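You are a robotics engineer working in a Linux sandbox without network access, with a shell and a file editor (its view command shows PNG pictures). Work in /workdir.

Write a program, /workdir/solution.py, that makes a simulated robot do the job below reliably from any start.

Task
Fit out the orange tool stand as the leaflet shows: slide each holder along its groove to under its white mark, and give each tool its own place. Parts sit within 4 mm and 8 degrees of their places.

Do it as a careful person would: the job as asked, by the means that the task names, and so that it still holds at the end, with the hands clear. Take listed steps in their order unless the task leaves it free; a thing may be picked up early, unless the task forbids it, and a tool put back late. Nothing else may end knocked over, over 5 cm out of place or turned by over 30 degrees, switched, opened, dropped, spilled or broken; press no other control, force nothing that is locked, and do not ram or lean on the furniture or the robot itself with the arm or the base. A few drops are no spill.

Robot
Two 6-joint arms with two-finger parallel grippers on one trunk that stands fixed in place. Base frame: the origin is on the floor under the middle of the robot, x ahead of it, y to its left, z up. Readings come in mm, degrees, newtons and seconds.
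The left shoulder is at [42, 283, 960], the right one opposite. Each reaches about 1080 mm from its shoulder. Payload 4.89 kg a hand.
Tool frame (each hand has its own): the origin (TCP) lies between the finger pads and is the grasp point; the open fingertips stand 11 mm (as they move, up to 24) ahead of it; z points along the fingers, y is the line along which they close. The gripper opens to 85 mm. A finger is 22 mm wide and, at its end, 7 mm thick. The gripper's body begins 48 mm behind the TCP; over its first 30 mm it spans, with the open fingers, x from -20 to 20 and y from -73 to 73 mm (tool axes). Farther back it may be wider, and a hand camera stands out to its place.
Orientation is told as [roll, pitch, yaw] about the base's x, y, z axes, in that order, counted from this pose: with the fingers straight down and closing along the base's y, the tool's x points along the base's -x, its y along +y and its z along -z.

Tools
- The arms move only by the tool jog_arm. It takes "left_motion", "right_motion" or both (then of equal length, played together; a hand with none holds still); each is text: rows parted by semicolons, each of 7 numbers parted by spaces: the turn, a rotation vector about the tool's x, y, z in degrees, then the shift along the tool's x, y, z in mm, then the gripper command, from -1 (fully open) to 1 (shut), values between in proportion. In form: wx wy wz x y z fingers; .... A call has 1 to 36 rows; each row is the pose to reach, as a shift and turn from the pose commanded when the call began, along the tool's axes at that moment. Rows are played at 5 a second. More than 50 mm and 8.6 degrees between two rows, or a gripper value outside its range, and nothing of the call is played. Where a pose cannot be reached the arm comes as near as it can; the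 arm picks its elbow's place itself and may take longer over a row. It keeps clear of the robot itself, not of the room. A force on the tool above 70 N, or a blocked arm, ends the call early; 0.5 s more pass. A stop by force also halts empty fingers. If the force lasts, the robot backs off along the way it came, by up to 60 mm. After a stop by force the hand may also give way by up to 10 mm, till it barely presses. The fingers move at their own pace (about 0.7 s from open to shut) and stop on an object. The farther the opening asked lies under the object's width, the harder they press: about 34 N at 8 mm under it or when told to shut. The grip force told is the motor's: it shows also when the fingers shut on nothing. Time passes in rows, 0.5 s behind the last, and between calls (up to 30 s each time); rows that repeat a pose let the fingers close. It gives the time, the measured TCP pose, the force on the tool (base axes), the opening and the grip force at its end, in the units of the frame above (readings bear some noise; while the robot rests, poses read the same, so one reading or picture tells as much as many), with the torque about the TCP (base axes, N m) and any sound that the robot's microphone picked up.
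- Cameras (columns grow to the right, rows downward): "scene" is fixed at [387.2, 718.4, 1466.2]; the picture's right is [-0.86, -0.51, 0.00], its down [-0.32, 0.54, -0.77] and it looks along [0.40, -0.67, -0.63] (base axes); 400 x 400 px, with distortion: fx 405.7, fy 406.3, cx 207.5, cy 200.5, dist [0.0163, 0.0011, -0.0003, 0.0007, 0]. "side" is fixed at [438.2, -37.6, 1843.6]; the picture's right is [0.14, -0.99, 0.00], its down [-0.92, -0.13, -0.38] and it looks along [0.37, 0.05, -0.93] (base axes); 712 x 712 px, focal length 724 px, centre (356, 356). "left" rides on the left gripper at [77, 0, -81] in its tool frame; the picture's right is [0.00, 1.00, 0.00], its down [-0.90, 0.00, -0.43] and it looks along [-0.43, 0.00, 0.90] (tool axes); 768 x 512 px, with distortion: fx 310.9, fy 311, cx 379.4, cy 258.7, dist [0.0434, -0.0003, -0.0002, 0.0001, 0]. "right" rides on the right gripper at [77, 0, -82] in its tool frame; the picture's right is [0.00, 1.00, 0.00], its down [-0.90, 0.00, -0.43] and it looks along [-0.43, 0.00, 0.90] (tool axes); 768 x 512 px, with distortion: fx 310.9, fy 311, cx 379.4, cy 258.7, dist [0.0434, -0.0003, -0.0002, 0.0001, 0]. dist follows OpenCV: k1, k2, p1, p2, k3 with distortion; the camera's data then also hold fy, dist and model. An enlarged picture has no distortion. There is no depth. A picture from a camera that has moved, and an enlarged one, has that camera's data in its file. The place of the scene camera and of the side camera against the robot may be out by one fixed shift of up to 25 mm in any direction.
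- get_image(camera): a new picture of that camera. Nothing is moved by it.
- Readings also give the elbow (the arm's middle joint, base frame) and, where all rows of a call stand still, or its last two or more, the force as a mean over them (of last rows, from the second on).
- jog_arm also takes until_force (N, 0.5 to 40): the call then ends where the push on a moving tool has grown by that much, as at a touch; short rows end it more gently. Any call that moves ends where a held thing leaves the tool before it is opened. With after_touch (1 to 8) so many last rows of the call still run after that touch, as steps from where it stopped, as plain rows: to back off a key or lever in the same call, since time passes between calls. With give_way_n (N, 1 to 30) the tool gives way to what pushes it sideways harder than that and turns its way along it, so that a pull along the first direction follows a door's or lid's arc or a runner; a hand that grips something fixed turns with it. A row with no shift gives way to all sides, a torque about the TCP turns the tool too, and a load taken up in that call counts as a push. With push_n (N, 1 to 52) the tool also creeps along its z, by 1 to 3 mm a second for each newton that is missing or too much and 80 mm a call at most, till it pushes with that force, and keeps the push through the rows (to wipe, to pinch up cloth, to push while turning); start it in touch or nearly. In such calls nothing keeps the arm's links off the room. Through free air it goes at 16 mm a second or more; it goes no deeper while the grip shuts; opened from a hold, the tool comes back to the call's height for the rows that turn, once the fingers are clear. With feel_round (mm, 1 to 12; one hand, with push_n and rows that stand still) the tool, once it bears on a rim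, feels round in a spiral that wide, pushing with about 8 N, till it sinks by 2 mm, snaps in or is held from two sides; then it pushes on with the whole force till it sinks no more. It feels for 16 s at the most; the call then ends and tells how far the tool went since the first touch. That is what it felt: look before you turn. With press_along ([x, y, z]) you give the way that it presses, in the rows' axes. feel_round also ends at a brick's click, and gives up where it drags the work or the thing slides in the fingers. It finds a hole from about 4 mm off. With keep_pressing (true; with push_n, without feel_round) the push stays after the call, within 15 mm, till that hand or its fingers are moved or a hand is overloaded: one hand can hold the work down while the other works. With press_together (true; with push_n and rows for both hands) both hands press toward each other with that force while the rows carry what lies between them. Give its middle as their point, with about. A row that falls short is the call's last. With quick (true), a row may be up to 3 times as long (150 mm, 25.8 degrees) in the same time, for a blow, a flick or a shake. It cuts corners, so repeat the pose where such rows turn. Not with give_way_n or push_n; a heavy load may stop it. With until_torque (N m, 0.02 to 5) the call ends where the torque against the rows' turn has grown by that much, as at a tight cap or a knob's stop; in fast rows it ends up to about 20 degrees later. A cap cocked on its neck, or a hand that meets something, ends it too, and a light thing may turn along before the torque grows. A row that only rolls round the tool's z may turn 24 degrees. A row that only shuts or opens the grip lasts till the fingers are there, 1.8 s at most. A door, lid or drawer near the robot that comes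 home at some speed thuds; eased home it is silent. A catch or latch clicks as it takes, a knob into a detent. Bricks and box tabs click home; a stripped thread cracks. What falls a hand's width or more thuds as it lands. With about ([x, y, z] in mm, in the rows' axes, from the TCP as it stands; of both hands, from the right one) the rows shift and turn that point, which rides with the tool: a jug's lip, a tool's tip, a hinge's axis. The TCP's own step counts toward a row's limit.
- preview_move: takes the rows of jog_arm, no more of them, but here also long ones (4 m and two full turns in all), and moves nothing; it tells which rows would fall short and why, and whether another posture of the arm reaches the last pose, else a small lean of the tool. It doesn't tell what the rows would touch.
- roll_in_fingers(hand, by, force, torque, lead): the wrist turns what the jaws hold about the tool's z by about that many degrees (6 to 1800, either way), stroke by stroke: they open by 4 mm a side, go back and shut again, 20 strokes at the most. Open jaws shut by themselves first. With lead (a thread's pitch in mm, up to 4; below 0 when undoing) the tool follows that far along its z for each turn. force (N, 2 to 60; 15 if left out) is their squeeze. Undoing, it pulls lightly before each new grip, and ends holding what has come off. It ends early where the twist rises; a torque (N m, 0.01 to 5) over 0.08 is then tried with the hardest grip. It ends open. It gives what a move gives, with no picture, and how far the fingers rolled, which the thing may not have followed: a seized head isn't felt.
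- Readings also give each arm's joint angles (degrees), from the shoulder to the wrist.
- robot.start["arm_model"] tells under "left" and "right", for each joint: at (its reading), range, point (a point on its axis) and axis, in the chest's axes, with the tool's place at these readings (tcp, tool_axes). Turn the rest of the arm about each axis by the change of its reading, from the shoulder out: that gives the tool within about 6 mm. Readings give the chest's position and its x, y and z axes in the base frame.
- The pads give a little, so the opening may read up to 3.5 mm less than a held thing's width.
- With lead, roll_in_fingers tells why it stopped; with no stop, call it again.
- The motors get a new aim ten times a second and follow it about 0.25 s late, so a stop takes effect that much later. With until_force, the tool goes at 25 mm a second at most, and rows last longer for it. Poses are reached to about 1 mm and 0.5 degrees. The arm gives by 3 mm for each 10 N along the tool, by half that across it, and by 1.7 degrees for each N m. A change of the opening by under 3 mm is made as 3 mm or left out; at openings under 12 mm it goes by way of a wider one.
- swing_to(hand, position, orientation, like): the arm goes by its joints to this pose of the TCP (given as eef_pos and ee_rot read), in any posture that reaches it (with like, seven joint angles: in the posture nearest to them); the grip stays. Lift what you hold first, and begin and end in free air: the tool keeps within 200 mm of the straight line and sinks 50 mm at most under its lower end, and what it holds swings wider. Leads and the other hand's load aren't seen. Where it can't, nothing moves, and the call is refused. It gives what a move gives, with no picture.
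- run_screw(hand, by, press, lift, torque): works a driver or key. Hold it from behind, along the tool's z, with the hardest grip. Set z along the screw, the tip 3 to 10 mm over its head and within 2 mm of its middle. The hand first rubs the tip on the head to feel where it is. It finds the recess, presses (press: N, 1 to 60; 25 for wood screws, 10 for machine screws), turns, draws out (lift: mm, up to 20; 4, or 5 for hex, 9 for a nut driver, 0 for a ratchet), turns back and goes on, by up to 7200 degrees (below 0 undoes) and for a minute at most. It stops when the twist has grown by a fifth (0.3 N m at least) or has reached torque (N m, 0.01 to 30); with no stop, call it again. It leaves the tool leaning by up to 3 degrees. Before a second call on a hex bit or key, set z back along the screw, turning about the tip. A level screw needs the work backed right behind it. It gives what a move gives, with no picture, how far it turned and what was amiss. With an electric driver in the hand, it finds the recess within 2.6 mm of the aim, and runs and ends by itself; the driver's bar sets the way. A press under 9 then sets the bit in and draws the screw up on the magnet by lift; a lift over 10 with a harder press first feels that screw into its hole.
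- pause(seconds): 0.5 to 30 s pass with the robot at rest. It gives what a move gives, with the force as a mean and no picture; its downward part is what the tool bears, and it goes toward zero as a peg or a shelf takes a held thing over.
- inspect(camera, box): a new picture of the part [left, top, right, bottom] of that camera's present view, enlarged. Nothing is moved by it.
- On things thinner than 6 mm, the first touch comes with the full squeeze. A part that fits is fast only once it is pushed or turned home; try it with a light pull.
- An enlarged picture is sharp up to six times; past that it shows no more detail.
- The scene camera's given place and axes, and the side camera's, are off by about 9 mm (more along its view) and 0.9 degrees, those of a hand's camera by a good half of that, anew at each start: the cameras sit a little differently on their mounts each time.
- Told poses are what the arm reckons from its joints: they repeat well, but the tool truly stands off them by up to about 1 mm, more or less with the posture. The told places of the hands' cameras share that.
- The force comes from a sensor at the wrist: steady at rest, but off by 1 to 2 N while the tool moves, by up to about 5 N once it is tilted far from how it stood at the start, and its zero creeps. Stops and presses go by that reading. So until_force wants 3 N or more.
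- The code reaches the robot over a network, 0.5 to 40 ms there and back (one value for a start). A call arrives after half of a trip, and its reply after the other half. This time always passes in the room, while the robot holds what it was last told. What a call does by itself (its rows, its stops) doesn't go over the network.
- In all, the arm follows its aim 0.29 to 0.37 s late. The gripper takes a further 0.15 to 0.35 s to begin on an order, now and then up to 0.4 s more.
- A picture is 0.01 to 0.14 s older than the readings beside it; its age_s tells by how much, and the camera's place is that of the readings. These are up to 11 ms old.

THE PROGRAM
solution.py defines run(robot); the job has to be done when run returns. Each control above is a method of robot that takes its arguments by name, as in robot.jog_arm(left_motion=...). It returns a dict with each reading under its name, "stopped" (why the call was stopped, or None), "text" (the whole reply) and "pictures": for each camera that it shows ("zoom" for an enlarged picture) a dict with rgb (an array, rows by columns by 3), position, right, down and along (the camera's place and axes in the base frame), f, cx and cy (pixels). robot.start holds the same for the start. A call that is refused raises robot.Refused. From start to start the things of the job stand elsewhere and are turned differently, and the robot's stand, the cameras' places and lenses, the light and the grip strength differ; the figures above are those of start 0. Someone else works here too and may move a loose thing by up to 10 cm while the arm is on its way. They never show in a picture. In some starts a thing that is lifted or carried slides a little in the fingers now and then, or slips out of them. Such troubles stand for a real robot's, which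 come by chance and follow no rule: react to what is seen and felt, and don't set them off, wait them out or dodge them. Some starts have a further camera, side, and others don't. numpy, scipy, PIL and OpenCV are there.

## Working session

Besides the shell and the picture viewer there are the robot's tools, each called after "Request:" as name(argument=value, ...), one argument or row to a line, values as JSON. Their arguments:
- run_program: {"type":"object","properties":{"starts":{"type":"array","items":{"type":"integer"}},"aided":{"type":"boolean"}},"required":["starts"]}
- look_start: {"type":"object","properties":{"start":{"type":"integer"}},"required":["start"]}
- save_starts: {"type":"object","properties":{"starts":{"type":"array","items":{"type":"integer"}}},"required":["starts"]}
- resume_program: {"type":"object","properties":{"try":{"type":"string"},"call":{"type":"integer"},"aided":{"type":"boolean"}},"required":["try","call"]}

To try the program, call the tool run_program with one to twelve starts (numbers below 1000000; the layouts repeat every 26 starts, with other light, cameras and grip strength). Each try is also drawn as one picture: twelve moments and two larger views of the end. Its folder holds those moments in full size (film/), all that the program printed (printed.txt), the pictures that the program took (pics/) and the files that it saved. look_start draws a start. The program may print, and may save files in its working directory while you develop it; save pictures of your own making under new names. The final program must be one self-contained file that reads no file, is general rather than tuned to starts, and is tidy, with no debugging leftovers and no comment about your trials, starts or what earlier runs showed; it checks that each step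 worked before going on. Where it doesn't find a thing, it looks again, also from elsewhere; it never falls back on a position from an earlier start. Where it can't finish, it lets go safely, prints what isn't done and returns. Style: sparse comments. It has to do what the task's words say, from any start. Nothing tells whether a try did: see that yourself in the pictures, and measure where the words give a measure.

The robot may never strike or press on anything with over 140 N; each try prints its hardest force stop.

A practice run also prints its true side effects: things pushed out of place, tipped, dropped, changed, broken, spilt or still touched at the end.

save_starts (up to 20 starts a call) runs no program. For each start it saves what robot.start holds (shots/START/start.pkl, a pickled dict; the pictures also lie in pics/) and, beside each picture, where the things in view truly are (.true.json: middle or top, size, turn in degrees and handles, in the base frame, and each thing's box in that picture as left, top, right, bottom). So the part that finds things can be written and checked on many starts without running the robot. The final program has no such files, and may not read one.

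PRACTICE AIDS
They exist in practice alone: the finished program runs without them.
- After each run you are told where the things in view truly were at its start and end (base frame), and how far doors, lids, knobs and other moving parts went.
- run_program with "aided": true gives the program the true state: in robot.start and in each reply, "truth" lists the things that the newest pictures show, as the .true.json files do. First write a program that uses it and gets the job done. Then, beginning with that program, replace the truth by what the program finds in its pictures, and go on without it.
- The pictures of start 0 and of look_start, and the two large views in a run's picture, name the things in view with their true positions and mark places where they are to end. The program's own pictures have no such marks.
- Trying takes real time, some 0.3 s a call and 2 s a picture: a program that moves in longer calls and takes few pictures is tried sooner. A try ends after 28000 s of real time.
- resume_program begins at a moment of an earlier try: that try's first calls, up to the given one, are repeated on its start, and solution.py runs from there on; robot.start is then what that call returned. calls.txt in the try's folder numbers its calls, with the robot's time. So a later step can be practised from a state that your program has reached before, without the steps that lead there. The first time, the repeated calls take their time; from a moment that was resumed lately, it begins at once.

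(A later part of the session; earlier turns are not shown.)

```bash
cd /workdir && cat src/d_parts.py src/e_vision.py
```

```text
# ---------------------------------------------------------------- the parts
# A holder's frame has the stand's axes when it hangs, and starts at the lower edge of its back plate.

NECK, PEG_HEIGHT, HOLE_DEPTH, HOLE_PITCH = 35.8, 14.0, -27.5, 38.0
SPARE, THIN = 14.0, 6.0


def hung(name, y):
    """A holder's pose in the stand's frame when it hangs in its groove."""
    return shift(0, y, MARKS[name][1] - NECK - 0.65) @ turn(EY, -1.45)


def tongue(width):
    y = (-width / 2, width / 2)
    return [box((-1.6, 0), y, (0, NECK + 1.6)), box((-1.6, 7.9), y, (NECK, NECK + 1.6)), box((6.3, 7.9), y, (NECK, 51.5))]


def rack_shape(height, bore):
    holes = [(ring(bore, z) + (HOLE_DEPTH, y, 0), normal)
             for y in (-HOLE_PITCH, 0, HOLE_PITCH) for z, normal in ((height, EZ), (0, -EZ))]
    return Shape([box((-45.6, -1.6), (-56, 56), (0, height)), *tongue(70)], holes)


def pocket_shape():
    body = Solid(np.vstack([outline((-43.6, -1.6), (-31, 31), z, 4) for z in (0, 31.7)]))
    return Shape([body, *tongue(50)], [(outline((-41.2, -4), (-28.6, 28.6), 31.7, 1.6), EZ)])


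def peg_shape():
    axis = shift(0, 0, PEG_HEIGHT) @ turn(EY, -90)
    return Shape([lathe((6.5, 1.6), (6.5, 54), frame=axis), lathe((6.5, 52), (8.5, 54), (8.5, 59), (5, 61.8), frame=axis),
                  *tongue(34)], spacing=2)


def centre_shape(*head):
    return Shape([lathe((5, 0), (6, 1.5), (7, 40))] + [lathe(*profile) for profile in head], spacing=2)


def tool_shape(*shaft):
    handle = lathe((8, 11.2), (12.3, 20), (12.3, 66), (8.5, 74), sides=6)
    return Shape([handle, lathe((7.75, 0), (7.75, 11.2)), lathe(*shaft, sides=12)])


def cork_shape(radius=3.0):
    inner = np.array([14, 25, 33]) - radius
    signs = np.array(list(itertools.product((-1, 1), repeat=3)))
    bulge = unit(np.array([p for p in itertools.product((0, 0.45, 1), repeat=3) if max(p) == 1]))
    body = Solid(np.vstack([sign * (inner + radius * bulge) for sign in signs]))
    ridges = [(np.array([a, b]) * inner + radius * unit(a + b), unit(a + b))
              for a, b in itertools.combinations(signs, 2) if a @ b == 1]
    return Shape([body], ridges)


def ring_shape(outer, inner, thickness):
    z = thickness / 2
    return Shape([lathe((outer, -z), (outer, z), sides=36)], [(ring(inner, z), EZ), (ring(inner, -z), -EZ)])


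def spins(count, *flips):
    """The turns about z, and the half turns about other axes, that leave a part as it was."""
    turns = [turn(EZ, 360 * k / count) for k in range(count)]
    return np.array(turns + [T @ turn(axis, 180) for axis in flips for T in turns])


class Model:
    """A kind of part. paint is its colour against the bench's and the spread of that, seen at the core points.
    It is laid out with the direction down downward, if propped in a stand then so far over the bench.
    A grip is a middle, a closing axis, a width and a cost. walls is the shape of a hollow part as fingers meet it."""

    def __init__(self, shape, paint, core, down, grips, symmetries=spins(1), propped=0, walls=None):
        self.shape, self.paint, self.core, self.grips = shape, np.array(paint), np.array(core, float), grips
        self.symmetries, self.balls, self.walls = symmetries, shape.balls(), walls or shape
        self.round, self.propped = len(symmetries) >= 24, propped
        self.rests = self.resting_poses(down)
        self.rests[0][2, 3] += propped

    def resting_poses(self, down):
        """The poses in which it can stay on the bench with its core over the origin, the usual one first."""
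        planes = ConvexHull(self.shape.extent).equations
        middle = np.average(self.balls[:, :3], axis=0, weights=self.balls[:, 3] ** 2)
        feet = middle - (planes @ np.r_[middle, 1])[:, None] * planes[:, :3]
        steady = planes[(feet @ planes[:, :3].T + planes[:, 3]).max(axis=1) < 0.3, :3]
        downs = [min(steady, key=lambda normal: angle(normal, down)) if np.max(steady @ down) > 0.99 else down]
        for normal in steady:
            if np.max(self.symmetries[:, :3, :3] @ normal @ np.transpose(downs)) < 0.96:
                downs.append(normal)
        turns = [swing(normal, -EZ) for normal in downs]
        return [shift(*-apply(T, self.core).mean(axis=0)[:2], -apply(T, self.shape.extent)[:, 2].min()) @ T for T in turns]

    def outlines(self):
        """For each of DIRECTIONS, evenly picked edge points that show from there, and the edges' directions."""
        rows = []
        for direction in DIRECTIONS:
            index = self.shape.visible(self.shape.middle + 300 * direction)
            length = np.cumsum(self.shape.weight[index] * norm(np.cross(self.shape.along[index], direction)))
            rows.append(index[np.searchsorted(length, (np.arange(40) + 0.5) / 40 * length[-1])])
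        return self.shape.points[rows].astype(np.float32), self.shape.along[rows].astype(np.float32)

    def grasps(self):
        """Tool poses in the part's frame, one of each symmetric set, with their widths and costs."""
        rows, known = [], set()
        x, z = np.meshgrid(np.arange(-10, 11, 2.0), np.arange(-35, 0, 2.0))
        for middle, axis, width, cost in self.grips:
            pads = np.array([np.c_[x.ravel(), np.full(x.size, y), z.ravel() + fingertip(width)] for y in (-width / 2, width / 2)])
            hand = np.vstack([gripper(width + 4), gripper(width + SPARE), moved(shift(0, 0, -20), gripper(width + SPARE))])
            for tilt, spin, depth in itertools.product(range(0, 360, 15), (0, 180), (1, 4, 7.5, 12, 17)):
                T = shift(middle) @ swing(EY, axis) @ turn(EY, tilt) @ turn(EZ, spin) @ shift(0, 0, depth - fingertip(width))
                key = min(map(tuple, (self.symmetries @ T)[:, :3].reshape(-1, 12).round(2)))
                touch = min(self.walls.distance(apply(T, pads)) < 1.5, key=sum)
                if key not in known and sum(touch) > 17 and np.min(self.walls.distance(apply(T, hand[:, :3])) - hand[:, 3]) > 0.5:
                    weak = 60 / sum(touch) + (5 / z.ravel()[touch].mean()) ** 4
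                    rows.append((T, width, cost + weak + 4 * (1 - self.in_sight(inv(T), width)) ** 2))
                known.add(key)
        return tuple(map(np.array, zip(*rows)))

    def lifting_costs(self):
        """The grasps' costs, raised for those that do not come from above when the part rests as usual."""
        grasps, _, own = self.grasps
        down = -self.rests[0][2, :3] @ self.symmetries[:, :3, :3]
        steep = np.max(grasps[:, :3, 2] @ down.T - np.abs(grasps[:, :3, 1] @ down.T), axis=1)
        return own + 12 * np.maximum(0.6 - steep, 0)

    def in_sight(self, hold, width):
        """The share of the part's outline that the camera of the hand that holds it sees."""
        eye = CAMERA[:3, 3]
        side = np.argmax(DIRECTIONS @ (apply(inv(hold), eye) - self.shape.middle))
        points = apply(hold, self.outlines[0][side])
        local = apply(inv(CAMERA), points)
        seen = np.all(np.abs(local[:, :2]) < local[:, 2:] * (1.15, 0.75), axis=1) & ~behind(gripper(width)[:-3], eye, points)
        return np.mean(seen & ~self.shape.hides(apply(inv(hold), eye), self.outlines[0][side]))


def directions(count):
    z, a = np.linspace(-1, 1, 2 * count + 1)[1::2], 2.39996 * np.arange(count)
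    return np.c_[np.sqrt(1 - z * z) * np.cos(a), np.sqrt(1 - z * z) * np.sin(a), z]


DIRECTIONS = directions(120)


def rack_model(height, bore, paint):
    grips = [((-23.6, side * y, height / 2), EX, 44, 0) for y in (47, 51) for side in (-1, 1)]
    grips += [((-30, y, height / 2), EZ, height, 1) for y in (-44, -19, 19, 44)]
    grips += [((-0.8, 0, 40), EY, 70, 3), ((-18.85, 0, height - 2), EX, 53.5, 2)]
    grips += [((7.1, y, 47), EX, 1.6, 8) for y in (-30, 0, 30)]
    return Model(rack_shape(height, bore), paint, [(-30, y, 12) for y in (-47, -19, 19, 47)], -EZ, grips)


def pocket_model(paint):
    sides = [box((x, x + 2.4), (-31, 31), (0, 31.7)) for x in (-43.6, -4)] + [box((-43.6, -1.6), (y, y + 2.4), (0, 31.7)) for y in (-31, 28.6)]
    grips = [((-25, 0, 18), EY, 62, 0), ((-21.8, 0, 15), EX, 43.6, 1), ((-17.85, 0, 30), EX, 51.5, 2)]
    grips += [((-42.4, y, 27), EX, 2.4, 6) for y in (-14, 0, 14)] + [((-25, y, 27), EY, 2.4, 6) for y in (-29.8, 29.8)]
    return Model(pocket_shape(), paint, [(-24, y, 16) for y in (-15, 0, 15)], -EZ, grips,
                 walls=plain(*sides, *tongue(50), box((-43.6, -1.6), (-31, 31), (0, 4))))


def centre_model(paint, width, levels, *head):
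    grips = [((0, 0, z), EY, width, 0) for z in levels] + [((0, 0, 24), EY, 13.2, 1)]
    return Model(centre_shape(*head), paint, [(0, 0, 50), (0, 0, 60)], -EZ, grips, spins(24))


def tool_model(paint, *shaft):
    grips = [((0, 0, z), EX, 24.6, 0) for z in (36, 50)]
    return Model(tool_shape(*shaft), paint, [(0, 0, z) for z in (25, 40, 55)], -EY, grips, spins(6))


def models():
    wood = (0, 0.085, 0.075), (0.3, 0.035, 0.04)
    return {
        "red tool": tool_model([(-0.8, 0.92, -0.15), (0.4, 0.25, 0.12)], (2, 0), (2, -50), (0.3, -60)),
        "green tool": tool_model([(0, -0.7, 0.2), (0.35, 0.2, 0.15)], (2.25, 0), (2.25, -65), (0.3, -75)),
        "blue tool": tool_model([(-0.35, -0.52, -0.78), (0.35, 0.15, 0.15)], (3, 0), (1.6, -85)),
        "tape": Model(ring_shape(38, 25, 24), [(0.1, 0, 0.5), (0.5, 0.08, 0.25)], ring(31.5, 0, 8), -EZ,
                      [((0, 0, 0), EY, 76, 0)], spins(24, EX)),
        "disc": Model(ring_shape(50, 13, 12), [(-0.8, 0.25, 0.04), (0.5, 0.15, 0.08)], ring(35, 0, 8), -EX,
                      [((0, y, 0), EZ, 12, 0) for y in (28, 33)], spins(24), 5.5),
        "gold centre": centre_model([(-0.35, 0.16, 0.7), (0.45, 0.14, 0.25)], 24.8, (63,), [(10.4, 40), (10.4, 60)],
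                                    [(10.4, 58), (12.4, 60), (12.4, 70)], [(2, 70), (0.3, 75)]),
        "walnut rack": rack_model(27.7, 7.6, [(-0.8, 0.07, -0.11), (0.4, 0.06, 0.08)]),
        "pocket": pocket_model([(-0.7, -0.13, -0.22), (0.4, 0.08, 0.12)]),
        "beech rack": rack_model(21.7, 4.5, wood),
        "cork block": Model(cork_shape(), wood,
                            [(0, y, z) for y in (-10, 10) for z in (-15, 15)], -EX,
                            [((0, 0, z), axis, width, 0) for z in (5, 19) for axis, width in ((EY, 50), (EX, 28))]
                            + [((0, 0, 0), EZ, 66, 0)], spins(2, EX)),
        "black centre": centre_model([(-1.2, -0.04, -0.11), (0.45, 0.08, 0.1)], 21.8, (54,),
                                     [(10.9, 40), (10.9, 63.7), (8, 67)], [(8, 66), (8, 74)], [(2, 74), (0.3, 79)]),
        "silver centre": centre_model([(-0.43, -0.03, -0.09), (0.25, 0.07, 0.09)], 24, (50, 56), [(12, 40), (12, 60), (0.3, 80)]),
        "peg": Model(peg_shape(), wood, [(x, 0, PEG_HEIGHT) for x in (-22, -36, -50)], -EZ,
                     [((-30, 0, PEG_HEIGHT), axis, 13, 0) for axis in (EY, EZ)] + [((-0.8, 0, 28), EY, 34, 2)])}


class Part(Body):
    def __init__(self, name, model):
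        super().__init__(name, model.shape)
        self.model, self.placed, self.last_seen, self.tenants = model, False, None, []

    @property
    def contents(self):
        return [part for part in self.tenants if part.placed]

    @property
    def upright(self):
        """Whether it rests firmly in its usual way."""
        return not self.model.propped and np.max(self.T[2, :3] @ self.model.symmetries[:, :3, :3] @ self.model.rests[0][2, :3]) > 0.99

    def move(self, T):
        for part in self.contents:
            part.T = T @ inv(self.T) @ part.T
        self.T = T

    @property
    def middle(self):
        return apply(self.T, self.shape.middle)

    def off(self, T):
        """How far it is from a pose, in mm and degrees, whichever way round it may be."""
        degrees = min(apart(self.T @ S, T)[1] for S in self.model.symmetries)
        if len(self.model.symmetries) >= 6:
            degrees = min(angle(self.T[:3, :3] @ S[:3, 2], T[:3, 2]) for S in self.model.symmetries)
        return norm(self.middle - apply(T, self.shape.middle)), degrees


# ---------------------------------------------------------------- pictures

class View:
    """An undistorted picture, the tool's pose, the error of the camera's seat and the robot's balls before it."""

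    def __init__(self, picture, tool, mount, balls):
        self.rgb = np.ascontiguousarray(picture["rgb"], np.uint8)
        self.f, self.centre = float(picture["f"]), np.array([picture["cx"], picture["cy"]], float)
        self.tool, self.mount, self.balls, self.size = tool, mount, balls, np.array(self.rgb.shape[1::-1])
        r, g, b = cv2.split(16 * np.sqrt(cv2.GaussianBlur(self.rgb.astype(np.float32), (0, 0), 0.7) + 4))
        self.tone = cv2.merge([(r + 2 * g + b) / 4, 1.2 * (r - g), 0.8 * ((r + g) / 2 - b)])
        self.noise = np.median(norm(self.tone[2::4, ::4] - self.tone[:-2:4, ::4])) / 2

    @property
    def T(self):
        return self.tool @ CAMERA @ self.mount

    def project(self, points):
        local = apply(inv(self.T), points)
        return local[..., :2] / np.maximum(local[..., 2:], 1.0) * self.f + self.centre

    def shows(self, points, others=()):
        """Which points are in the picture and behind neither the robot nor the other bodies."""
        pixels, eye = self.project(points), self.T[:3, 3]
        seen = np.all((pixels > 4) & (pixels < self.size - 5), axis=1) & ((points - eye) @ self.T[:3, 2] > 20)
        seen[seen] = ~behind(self.balls, eye, points[seen])
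        for body in others:
            back = inv(body.T)
            seen[seen] = ~body.shape.hides(apply(back, eye), apply(back, points[seen]), 0.6)
        return seen


def behind(balls, eye, points):
    """Which points lie behind the balls."""
    centres = balls[:, :3] - eye
    length = norm(points - eye)[:, None]
    along = (points - eye) / length @ centres.T
    inside = (balls[:, 3] + 0.8) ** 2 - norm(centres) ** 2 + along ** 2
    return np.any((inside > 0) & (along > 40) & (along < length), axis=1)


def sample(image, pixels):
    flat = pixels.reshape(-1, 2).astype(np.float32)
    padded = np.resize(flat, (len(flat) // 1024 + 1, 1024, 2))
    values = cv2.remap(image, padded, None, cv2.INTER_LINEAR, borderMode=cv2.BORDER_REPLICATE)
    return values.reshape(-1, *image.shape[2:])[:len(flat)].reshape(pixels.shape[:-1] + image.shape[2:])


class Match:
    """The picture edges that lie near the edges of a posed shape."""

    def __init__(self, view, shape, T, others, reach):
        self.view = view
        index = shape.visible(apply(inv(T), view.T[:3, 3]))
        index = index[view.shows(apply(T, shape.points[index]), others)]
        world = apply(T, shape.points[index])
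        pixels = view.project(world)
        tangent = view.project(world + shape.along[index] @ T[:3, :3].T) - pixels
        scale = view.f / np.maximum(norm(world - view.T[:3, 3]), 1)
        keep = norm(tangent) > 0.15 * scale
        self.index, self.points, self.pixels = index[keep], shape.points[index[keep]], pixels[keep]
        self.weight = (shape.weight[index] * np.minimum(norm(tangent) / scale, 1))[keep]
        if not keep.any():
            return
        self.scale = np.median(scale)
        tangent = unit(tangent[keep])
        self.normal = tangent[:, ::-1] * (1, -1)
        half = int(np.clip(reach * self.scale, 3, 45)) + 2
        steps = np.arange(-half, half + 1)
        line = self.pixels[:, None] + steps[None, :, None] * self.normal[:, None]
        profile = sum(sample(view.tone, line + k * tangent[:, None]) for k in (-3, -1.5, 0, 1.5, 3)) / 5
        change = (profile[:, 2:] - profile[:, :-2]) / 2
        slope = np.maximum(-change[..., 1], 0) if shape.orange else norm(change)
        before, here, after = slope[:, :-2], slope[:, 1:-1], slope[:, 2:]
        peak = np.where((here >= before) & (here > after), here, 0)
        fine = 0.5 * (before - after) / np.minimum(before - 2 * here + after, -1e-6)
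        best = np.argsort(-peak, axis=1)[:, :5]
        self.offset = np.take_along_axis(steps[2:-2] + np.clip(fine, -0.5, 0.5), best, 1)
        floor = 6.0 if shape.orange else max(1.5 * view.noise, 1.2)
        contrast = np.maximum(np.take_along_axis(peak, best, 1) / floor - 0.6, 0) ** 2
        self.strength = contrast / (1 + contrast)

    def pull(self, points, spread):
        """Per sample: the way to the likeliest edge in pixels, the trust in it and how well it fits."""
        gone = np.sum((self.view.project(points) - self.pixels) * self.normal, axis=1)
        miss = self.offset - gone[:, None]
        chance = self.strength * np.exp(-0.5 * (miss / max(spread * self.scale, 0.8)) ** 2)
        total = chance.sum(axis=1) + 1e-9
        return (chance * miss).sum(axis=1) / total, self.weight * total / (total + 0.15), chance.max(axis=1)

    def equations(self, T, centre, spread):
        """Normal equations for a twist of the shape about centre."""
        points, camera = apply(T, self.points), self.view.T
        miss, trust, _ = self.pull(points, spread)
        local = apply(inv(camera), points)
        slope = np.c_[self.normal, -np.sum(self.normal * local[:, :2], axis=1) / local[:, 2]]
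        slope = slope * (self.view.f / local[:, 2:]) @ camera[:3, :3].T
        J = np.c_[np.cross(points - centre, slope), slope]
        trust = trust / (1 + (0.3 * self.scale) ** 2)
        return J.T @ (J * trust[:, None]), J.T @ (trust * miss)


def matches(views, shape, T, others, reach):
    found = [Match(view, shape, T, others, reach) for view in views]
    return [m for m in found if len(m.index) >= 6]


class Fit:
    """Moves a shape onto its edges. freedom has a column for each twist about the pivot that may happen.
    agreement is the share of the visible edges that the pictures confirm, seen their length in samples."""

    def __init__(self, views, shape, T, freedom, others=(), spreads=(3.0, 1.2, 0.5), pivot=None):
        state, self.information = np.zeros(freedom.shape[1]), np.zeros((6, 6))
        self.pivot = shape.middle if pivot is None else pivot
        for spread in spreads:
            found = matches(views, shape, T, others, 2.5 * spread)
            for _ in range(10 if found else 0):
                centre = apply(T, self.pivot)
                self.information, g = map(sum, zip(*(m.equations(T, centre, spread) for m in found)))
                H = freedom.T @ self.information @ freedom + np.eye(len(state))
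                step = 1.3 * np.linalg.solve(H, freedom.T @ g - state)
                state, move = state + step, freedom @ step
                T = shift(centre) @ twist(move) @ shift(-centre) @ T
                if norm(move[3:]) + shape.radius * norm(move[:3]) < 0.02 * spread:
                    break
        self.T, self.seen = T, sum(m.weight.sum() for m in found)
        self.agreement = sum(m.weight @ m.pull(apply(T, m.points), 0.5)[2] for m in found) / (self.seen + 3.0)


def freedoms(turns=(0, 0, 0), shifts=(0, 0, 0), frame=np.eye(4)):
    """Columns for Fit from the degrees and mm that are likely about and along a frame's axes."""
    return np.kron(np.eye(2), frame[:3, :3]) * np.r_[np.radians(turns), shifts]


# ---------------------------------------------------------------- finding the stand

def fixed_view(picture):
    camera = pose(np.transpose([picture[axis] for axis in ("right", "down", "along")]), picture["position"])
    return View(picture, camera @ inv(CAMERA), np.eye(4), np.zeros((0, 4)))


def find_stand(views, rng):
    """The stand's rough pose, where its face covers the most orange and its surroundings the least, or None."""
    y, z = np.meshgrid(np.arange(-242, 243, 22.0), [-12, 15, 35, 70, 110, 150, 190, 230, 255])
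    points = np.c_[0 * y.ravel(), y.ravel(), z.ravel()]
    sign = np.where((np.abs(points[:, 1]) < BOARD_END) & (points[:, 2] > 0) & (points[:, 2] < BOARD_TOP), 1.0, -2.0)
    masks = []
    for view in views:
        r, g, b = cv2.split(cv2.GaussianBlur(view.rgb.astype(np.float32), (0, 0), 1) + 4)
        mask = ((r > 1.42 * g) & (g > 1.3 * b) & (r > 60)).astype(np.float32)
        masks.append(cv2.GaussianBlur(np.pad(mask[1:-1, 1:-1], 1), (0, 0), 2))
    low, high = (450, -700, 715, -120), (1150, 700, 765, 120)
    trials = rng.uniform(low, high, (20000, 4))
    for _ in range(40):
        T = twists(np.c_[np.zeros((len(trials), 2)), trials[:, [3, 0, 1, 2]]])
        score = sum(sample(mask, view.project(apply(T, points))) @ sign * (apply(inv(T), [view.T[:3, 3]])[:, 0, 0] < 0)
                    for view, mask in zip(views, masks))
        best = trials[np.argsort(-score)[:60]]
        a, b, c = best[rng.integers(60, size=(3, 600))]
        trials = np.vstack([best, a + rng.random((600, 1)) * (b - c) + rng.normal(size=(600, 4)) * (2, 2, 1, 0.4)]).clip(low, high)
    return T[np.argmax(score)] if score.max() > 50 else None


def finger_pads():
    face = outline((-10.3, 10.3), (-26.6, 9.5), 0, 1.9)[:, [0, 2, 1]]
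    pads = Shape([Solid(np.vstack([face + 42.4 * side * EY, face + 49.9 * side * EY])) for side in (-1, 1)], spacing=1.5)
    pads.sharp[:] = False
    return pads


def calibrate(views, board, feet, mounts):
    """Fits the stand's pose and the cameras' true seats to the views of the stand and of the open fingers."""
    pads = finger_pads()
    for spreads in (8, 4, 2, 1), (2, 1, 0.5), (1, 0.5):
        sightings = []
        for view in views:
            fit = Fit([view], board.shape, board.T, freedoms((1, 1, 1), (10, 10, 10)), spreads=spreads)
            if fit.seen > 120 and fit.agreement > 0.5:
                sightings.append((view, fit, None, (0.1, 0.5)))
        if not sightings:
            return False
        for view in views if spreads[0] <= 2 else ():
            fit = Fit([view], feet, board.T, freedoms((1, 1, 1), (5, 5, 5)), [board], spreads)
            if fit.seen > 40 and fit.agreement > 0.45:
                sightings.append((view, fit, None, (0.1, 0.5)))
            bare, tool = copy.copy(view), view.tool
            bare.balls = view.balls[:0]
            fit = Fit([bare], pads, tool, freedoms((0.3, 0.3, 0.3), (2, 2, 2)), spreads=spreads + (0.3,))
            if fit.agreement > 0.5:
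                sightings.append((view, fit, tool, (0.3, 0.3)))
        terms = []
        for view, fit, tool, (degrees, mm) in sightings:
            doubt = np.linalg.inv(fit.information + 1e-6 * np.eye(6)) + np.diag([np.radians(degrees)] * 3 + [mm] * 3) ** 2
            terms.append((view, inv(view.T) @ fit.T, fit.pivot, tool, np.linalg.inv(np.linalg.cholesky(doubt))))

        def misses(x):
            mounts[0][:], mounts[1][:], board.T = map(twist, x.reshape(3, 6))
            rows = [x[:12] / np.tile([0.009] * 3 + [5] * 3, 2), x[12:14] / 2e-4]
            for view, relative, pivot, tool, weight in terms:
                seen, T = view.T @ relative, board.T if tool is None else tool
                rows.append(weight @ np.r_[rotvec(seen @ inv(T)), apply(seen, pivot) - apply(T, pivot)])
            return np.concatenate(rows)

        start = np.concatenate([np.r_[rotvec(T), T[:3, 3]] for T in (*mounts, board.T)])
        misses(least_squares(misses, start, loss="cauchy", f_scale=3, x_scale=np.tile([0.003] * 3 + [1] * 3, 3)).x)
    return True
```

```bash
cd /workdir && cat src/f_search.py src/g_hand.py
```

```text
# ---------------------------------------------------------------- finding the parts

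def worth(rays, distance):
    """How much a camera at the end of each ray tells: the most from near and from above."""
    length = norm(rays)
    return np.minimum(distance / length, 1) ** 1.5 * np.clip(rays[..., 2] / length / 0.8, 0, 1) ** 2


def bell(values, mean, spread):
    return np.exp(-0.5 * np.sum(((values - mean) / spread) ** 2, axis=-1)) / np.prod(spread)


class Search:
    """Looks for parts that rest at the cells, which are points on the bench."""

    def __init__(self, views, cells, bench, screens):
        self.cells, self.screens, self.views, self.tints, self.grains, weights = cells, screens, [], [], [], []
        for view in views:
            weight = view.shows(cells + 25 * EZ, screens) * worth(view.T[:3, 3] - cells, 200)
            bare = bench[view.shows(bench, screens)]
            if len(bare) < 8 or not weight.any():
                continue
            r, g, b = cv2.split(np.log(cv2.GaussianBlur(view.rgb.astype(np.float32), (0, 0), 1) + 8))
            tint = cv2.merge([g, r - g, g - b])
            dx, dy = (cv2.Sobel(view.tone, -1, *order) for order in ((1, 0), (0, 1)))
            xx, yy, xy = (np.sum(a * b, axis=2) for a, b in ((dx, dx), (dy, dy), (dx, dy)))
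            grain = cv2.merge([xx - yy, 2 * xy]) / (xx + yy + 9 * np.median(xx + yy) + 30)[..., None]
            self.views.append(view)
            self.tints.append(tint - np.median(sample(tint, view.project(bare)), axis=0))
            self.grains.append(cv2.GaussianBlur(grain, (0, 0), 1.6))
            weights.append(weight)
        weights = np.reshape(weights, (-1, len(cells)))
        self.cover = weights.sum(axis=0)
        weights *= weights > 0.3 * weights.max(axis=0, initial=0)
        self.weights = weights / (weights.sum(axis=0) + 0.02)

    def colour(self, model, cells, points):
        """How well the pictures show the model's paint at points, which have a row for each of the cells."""
        score = np.zeros(points.shape[:-2])
        for view, tint, weight in zip(self.views, self.tints, self.weights[:, cells]):
            seen = sample(tint, view.project(points[weight > 0]))
            mine = bell(seen, *model.paint)
            share = (mine / (mine + bell(seen, (-0.1, 0.005, 0), (0.3, 0.035, 0.045)) + 10)).mean(axis=-1)
            score[weight > 0] += weight[weight > 0, None] * share
        return score

    def edges(self, model, cells, poses):
        """How well the pictures show the model's outline, for each of the cells and each of the poses there."""
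        score = np.zeros((len(cells), len(poses)))
        points, along = model.outlines
        for view, grain, weight in zip(self.views, self.grains, self.weights[:, cells]):
            back, mine = inv(view.T), np.flatnonzero(weight)
            rays = unit(view.T[:3, 3] - self.cells[cells[mine]])
            places = apply(back, self.cells[cells[mine]]).astype(np.float32)
            for k, T in enumerate(poses if len(mine) else ()):
                side = np.argmax(rays @ T[:3, :3] @ DIRECTIONS.T, axis=1)
                R = (back[:3, :3] @ T[:3, :3]).T.astype(np.float32)
                local = (points @ R + (back[:3, :3] @ T[:3, 3]).astype(np.float32))[side] + places[:, None]
                flat, tangent = local[..., :2] / local[..., 2:], (along @ R)[side]
                u, v = np.moveaxis(tangent[..., :2] - flat * tangent[..., 2:], -1, 0)
                seen = sample(grain, flat * view.f + view.centre)
                fit = (seen[..., 0] * (v * v - u * u) - seen[..., 1] * 2 * u * v) / (u * u + v * v + 1e-6)
                score[mine, k] += weight[mine] * fit.mean(axis=1)
        return score

    def guesses(self, model, rest, count):
        """The likeliest poses for one way of resting, apart from each other."""
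        def turned(n):
            same = model.round and abs(rest[2, 2]) > 0.99
            return np.array([turn(EZ, 360 * k / n) @ rest for k in range(1 if same else n)])

        def colour(cells, poses):
            return self.colour(model, cells, self.cells[cells, None, None] + apply(poses, model.core))

        cells = np.arange(len(self.cells))
        cells = np.argsort(-colour(cells, turned(6)).max(axis=1))[:max(len(cells) // 12, 400)]
        poses = turned(int(np.clip(model.shape.radius, 36, 60)))
        score = self.edges(model, cells, poses) * (0.15 + colour(cells, poses))
        found = []
        for _ in range(count):
            i, k = np.unravel_index(np.argmax(score), score.shape)
            if score[i, k] > 0:
                found.append((score[i, k], shift(self.cells[cells[i]]) @ poses[k]))
            near = norm(self.cells[cells] - self.cells[cells[i]]) < 15
            score[np.ix_(near, model.round | (poses[:, 0, :3] @ poses[k, 0, :3] > 0.85))] = 0
        return found

    def judge(self, model, T, others, loose=False):
        """Fits the model near a pose. Returns a score from 0 to 1 and the fitted pose."""
        cell = np.argmin(norm(self.cells - apply(T, model.core).mean(axis=0)))
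        views = [self.views[i] for i in np.argsort(-self.weights[:, cell])[:5] if self.weights[i, cell] > 0]
        tilt = 4 if loose or model.propped else 0
        fit = Fit(views, model.shape, T, freedoms((tilt, tilt, 6), (5, 5, 2)), others)
        colour = self.colour(model, [cell], apply(fit.T, model.core)[None, None])[0, 0]
        return fit.agreement * (0.2 + 0.8 * colour), fit.T

    def find(self, model, others, fallen=False):
        """Score and pose of the best match that is clear of the other bodies."""
        found = []
        for rest in model.rests if fallen else model.rests[:1]:
            found += [(score, T, rest is not model.rests[0]) for score, T in self.guesses(model, rest, 12)]
        found = [guess for guess in sorted(found, key=lambda guess: -guess[0]) if not overlaps(model, guess[1], others, 6)]
        found = [(*self.judge(model, T, others, loose), loose) for _, T, loose in found[:10 if fallen else 5]]
        found = [match for match in found if not overlaps(model, match[1], others, 6)]
        if not found:
            return 0, None
        score, T, loose = max(found, key=lambda match: match[0])
        nearby = [self.judge(model, shift(step) @ T, others, loose) for step in ring(4.5, 0, 4)]
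        return max([(score, T)] + nearby, key=lambda match: match[0])


def overlaps(model, T, bodies, depth):
    return gaps(moved(T, model.balls)[None], [body for body in bodies if body.name not in ("disc stand", "feet")]).min() < -depth


# ---------------------------------------------------------------- moving

class Trouble(Exception):
    """A step did not go as planned. weight is what that takes from the patience with the step."""
    weight = 1


class Dropped(Trouble):
    pass


class Moved(Trouble):
    weight = 0.4


class Stuck(Trouble):
    weight = 3


STRIDE = np.array([14, 14, 9, 5, 5, 3.0])


class Arm:
    """One arm: its readings, the pose it was last told, its camera and what it holds."""

    def __init__(self, robot, hand, rng):
        self.robot, self.hand, self.rng = robot, hand, rng
        self.mount, self.asked = np.eye(4), WIDE_OPEN
        self.other = self.load = self.hold = self.pick = None
        self.read(robot.start)
        self.aim = self.T
        self.side, self.rest = FLIP[hand][1, 1], self.q

    def read(self, reply):
        rot, place, self.opening, force, angles = (reply[f"{self.hand}_{key}"] for key in
                                                   ("ee_rot", "eef_pos", "opening", "contact_force", "joint angles"))
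        self.T = pose(Rotation.from_euler("xyz", rot, degrees=True).as_matrix(), place) @ FINGERS_DOWN
        self.force, self.q = np.array(force, float), np.delete(np.array(angles, float), 2)

    @property
    def parked(self):
        return np.abs(self.q - self.rest).max() < 3

    def look(self):
        """An undistorted picture of the camera's whole view."""
        rows, columns = self.robot.start["pictures"][self.hand]["rgb"].shape[:2]
        reply = self.robot.inspect(camera=self.hand, box=[0, 0, columns, rows])
        balls = [arm.balls(arm.q[None], arm.opening)[0] for arm in (self, self.other)]
        return View(reply["pictures"]["zoom"], self.T, self.mount, np.vstack([balls[0][:-3], balls[1]]))

    def play(self, poses, **options):
        """Takes the tool through the poses. Returns False if it was stopped on the way."""
        while poses:
            back, rows = inv(self.aim), []
            for T in poses[:36]:
                if apart(self.aim, T)[1] > 150:
                    break
                step = back @ T
                rows.append(" ".join(f"{v:.4f}" for v in (*np.degrees(rotvec(step)), *step[:3, 3], 1 - self.asked / 42.5)))
            reply = self.robot.jog_arm(**{self.hand + "_motion": ";".join(rows)}, **options)
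            if not self.arrived(reply, poses[len(rows) - 1]):
                return False
            poses = poses[len(rows):]
        return True

    def arrived(self, reply, T):
        self.read(reply)
        distance, degrees = apart(T, self.T)
        there = not reply["stopped"] and distance < 8 and degrees < 4
        self.aim = T if there else self.T
        if self.load and self.pick.width > THIN and self.opening < self.asked + 2.5:
            raise Dropped(f"the {self.load.name} left the fingers")
        return there

    def unbend(self, q):
        """Swings by the joints to q, which lies just past the straight wrist that the tool's poses cannot lead through."""
        T = tool_poses(self.hand, q)[0]
        turns = Rotation.from_matrix((T @ inv(FINGERS_DOWN))[:3, :3]).as_euler("xyz", degrees=True)
        try:
            return self.arrived(self.robot.swing_to(hand=self.hand, position=T[:3, 3].tolist(), orientation=turns.tolist(),
                                                    like=np.insert(q, 2, 0).tolist()), T)
        except self.robot.Refused:
            return False

    def grip(self, opening):
        self.asked = float(np.clip(opening, 0, WIDE_OPEN))
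        self.play([self.aim])

    def line(self, T, step=40.0, **options):
        distance, degrees = apart(self.aim, T)
        return self.play(blend(self.aim, T, int(max(distance / step, degrees / min(step, 7))) + 1) + [T], **options)

    def reach(self, T):
        """Goes straight to a pose and makes up for what the arm falls short by."""
        if self.line(T) and sum(apart(T, self.T)) > 0.3:
            self.aim = self.T
            self.play([T, T])

    def feel(self, direction):
        """Presses lightly along a direction, feels round for an opening and goes into it."""
        self.play([self.aim], push_n=3, feel_round=4, press_along=(direction @ self.aim[:3, :3]).tolist())
        self.aim = self.T

    def balls(self, q, opening, load=None):
        """The arm, the balls of a load in the tool's frame, and the gripper, for rows of joint angles."""
        T = tool_poses(self.hand, q)
        carried = [] if load is None else [moved(T, load)]
        return np.concatenate([arm_balls(self.hand, q), *carried, moved(T, gripper(opening))], axis=1)

    def own_gap(self, balls, other_q):
        """How far these balls keep from the trunk, the arm's own links and the other arm."""
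        body = np.concatenate([balls[:, :33], balls[:, -9:]], axis=1)
        other = self.other.balls(other_q[None], WIDE_OPEN)
        return np.min([(balls[:, 20:, 0] - balls[:, 20:, 3]).min(axis=1) - 200,
                       3 * ball_gaps(balls[:, -3:], balls[:, :24]) + 25, 3 * ball_gaps(balls[:, -31:-3], balls[:, :20]) - 60,
                       ball_gaps(body, np.concatenate([other[:, :33], other[:, -9:]], axis=1)) - 45], axis=0)

    def clearance(self, q, bodies):
        load = moved(self.hold, self.load.model.balls) if self.load else None
        balls = self.balls(q, max(self.opening, self.asked), load)
        return np.minimum(gaps(balls, bodies).min(axis=1, initial=FAR), self.own_gap(balls, self.other.q))

    def way(self, goal, bodies, allowed=None):
        """Joint angles to pass on a free way to goal, or None. allowed tells where the tool may go."""
        ends = np.array([self.q, goal])
        tips, room = tool_poses(self.hand, ends)[:, :3, 3], self.clearance(ends, bodies)

        def free(q):
            places = tool_poses(self.hand, q)[:, :3, 3]
            away = norm(places[:, None] - tips)
            good = self.clearance(q, bodies) > np.minimum((room - 1 + 0.12 * away).min(axis=1), 16)
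            return good if allowed is None else good & (allowed(places) | (away.min(axis=1) < 60))

        def free_between(a, b):
            q, change = np.linspace(a, b, int(norm((b - a) * STRIDE) / 14) + 3), np.abs(b - a)
            return (a[4] * b[4] > 0 or change[4] > 0.6 * change.max()) and free(q[::4]).all() and free(q).all()

        def shortened(nodes):
            way, i = [], 0
            while i < len(nodes) - 1:
                i = next(j for j in range(len(nodes) - 1, i, -1) if j == i + 1 or free_between(nodes[i], nodes[j]))
                way.append(nodes[i])
            return way

        if free_between(*ends):
            return [goal]
        nodes, known = ends, {}
        for count in 400, 800, 1600, 1600:
            share = np.clip(self.rng.uniform(-0.3, 1.3, (count, 1)), 0, 1)
            straight, size = ends[0] + share * (ends[1] - ends[0]), self.rng.uniform(0.05, 1, (count, 1))
            T = tool_poses(self.hand, straight)
            T[:, :3, 3] += size * self.rng.uniform((-350, -250, -40), (120, 250, 350), (count, 3))
            T[:, :3, :3] = Rotation.from_rotvec(0.25 * size * self.rng.normal(size=(count, 3))).as_matrix() @ T[:, :3, :3]
            q = joints(self.hand, T, np.sign(straight[:, 4]))
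            if ends[0, 4] * ends[1, 4] < 0:
                near = np.c_[q[:, :3], straight[::-1, 3], np.full(count, 30), straight[::-1, 5]][:count // 4]
                q = np.vstack([q[count // 4:], near, near * (1, 1, 1, 1, -1, 1)])
            q = q[~np.isnan(q[:, 0])]
            nodes = np.vstack([nodes, q[free(q)]])
            length = cdist(nodes * STRIDE, nodes * STRIDE)
            cost = (length + 20) ** 2 * (length <= np.sort(length, axis=1)[:, min(40, len(nodes) - 1), None])
            for _ in range(150):
                for (i, j), good in known.items():
                    if not good:
                        cost[i, j] = cost[j, i] = 0
                before, path = dijkstra(cost, False, 0, return_predecessors=True)[1], [1]
                while path[-1] > 0:
                    path.append(before[path[-1]])
                if path[-1] < 0:
                    break
                edges = list(zip(path, path[1:]))
                known.update({(i, j): free_between(nodes[i], nodes[j]) for i, j in edges if (i, j) not in known})
                if all(known[edge] for edge in edges):
                    return shortened(nodes[path[::-1]])
        return None

    def travel(self, goal, bodies, allowed=None):
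        """Goes through free air to the joint angles goal."""
        way = self.way(goal, bodies, allowed)
        if way is None:
            raise Trouble("there is no free way for the arm")
        nodes = [self.q]
        for a, b in zip([self.q] + way, way):
            if a[4] * b[4] < 0:
                before, after = (a + (b - a) * (a[4] - side * LEAST_BEND * np.sign(a[4])) / (a[4] - b[4]) for side in (1, -1))
                if not (self.follow(nodes + [before]) and self.unbend(after)):
                    raise Trouble("the wrist did not swing over")
                nodes = [self.q]
            nodes.append(b)
        if not self.follow(nodes):
            raise Trouble("the arm was stopped on its way")
        self.aim = self.T

    def follow(self, nodes):
        """Takes the joints straight from node to node, slowing down at each."""
        poses, self.aim = [], self.T
        for a, b in zip(nodes, nodes[1:]):
            share = np.linspace(0, 1, 41)
            fine = tool_poses(self.hand, a + share[:, None] * (b - a))
            least = np.abs(b - a).max() / 400 + 1e-6
            time = np.cumsum([0] + [max(d / 45, r / 7.7, least) for d, r in map(apart, fine, fine[1:])])
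            steps = np.r_[0.4, np.ones(int(time[-1])), 0.5, 0.15]
            share = np.interp(np.cumsum(steps) / steps.sum() * time[-1], time, share)
            poses += list(tool_poses(self.hand, a + share[:, None] * (b - a)))
        return self.play(poses + poses[-1:])
```

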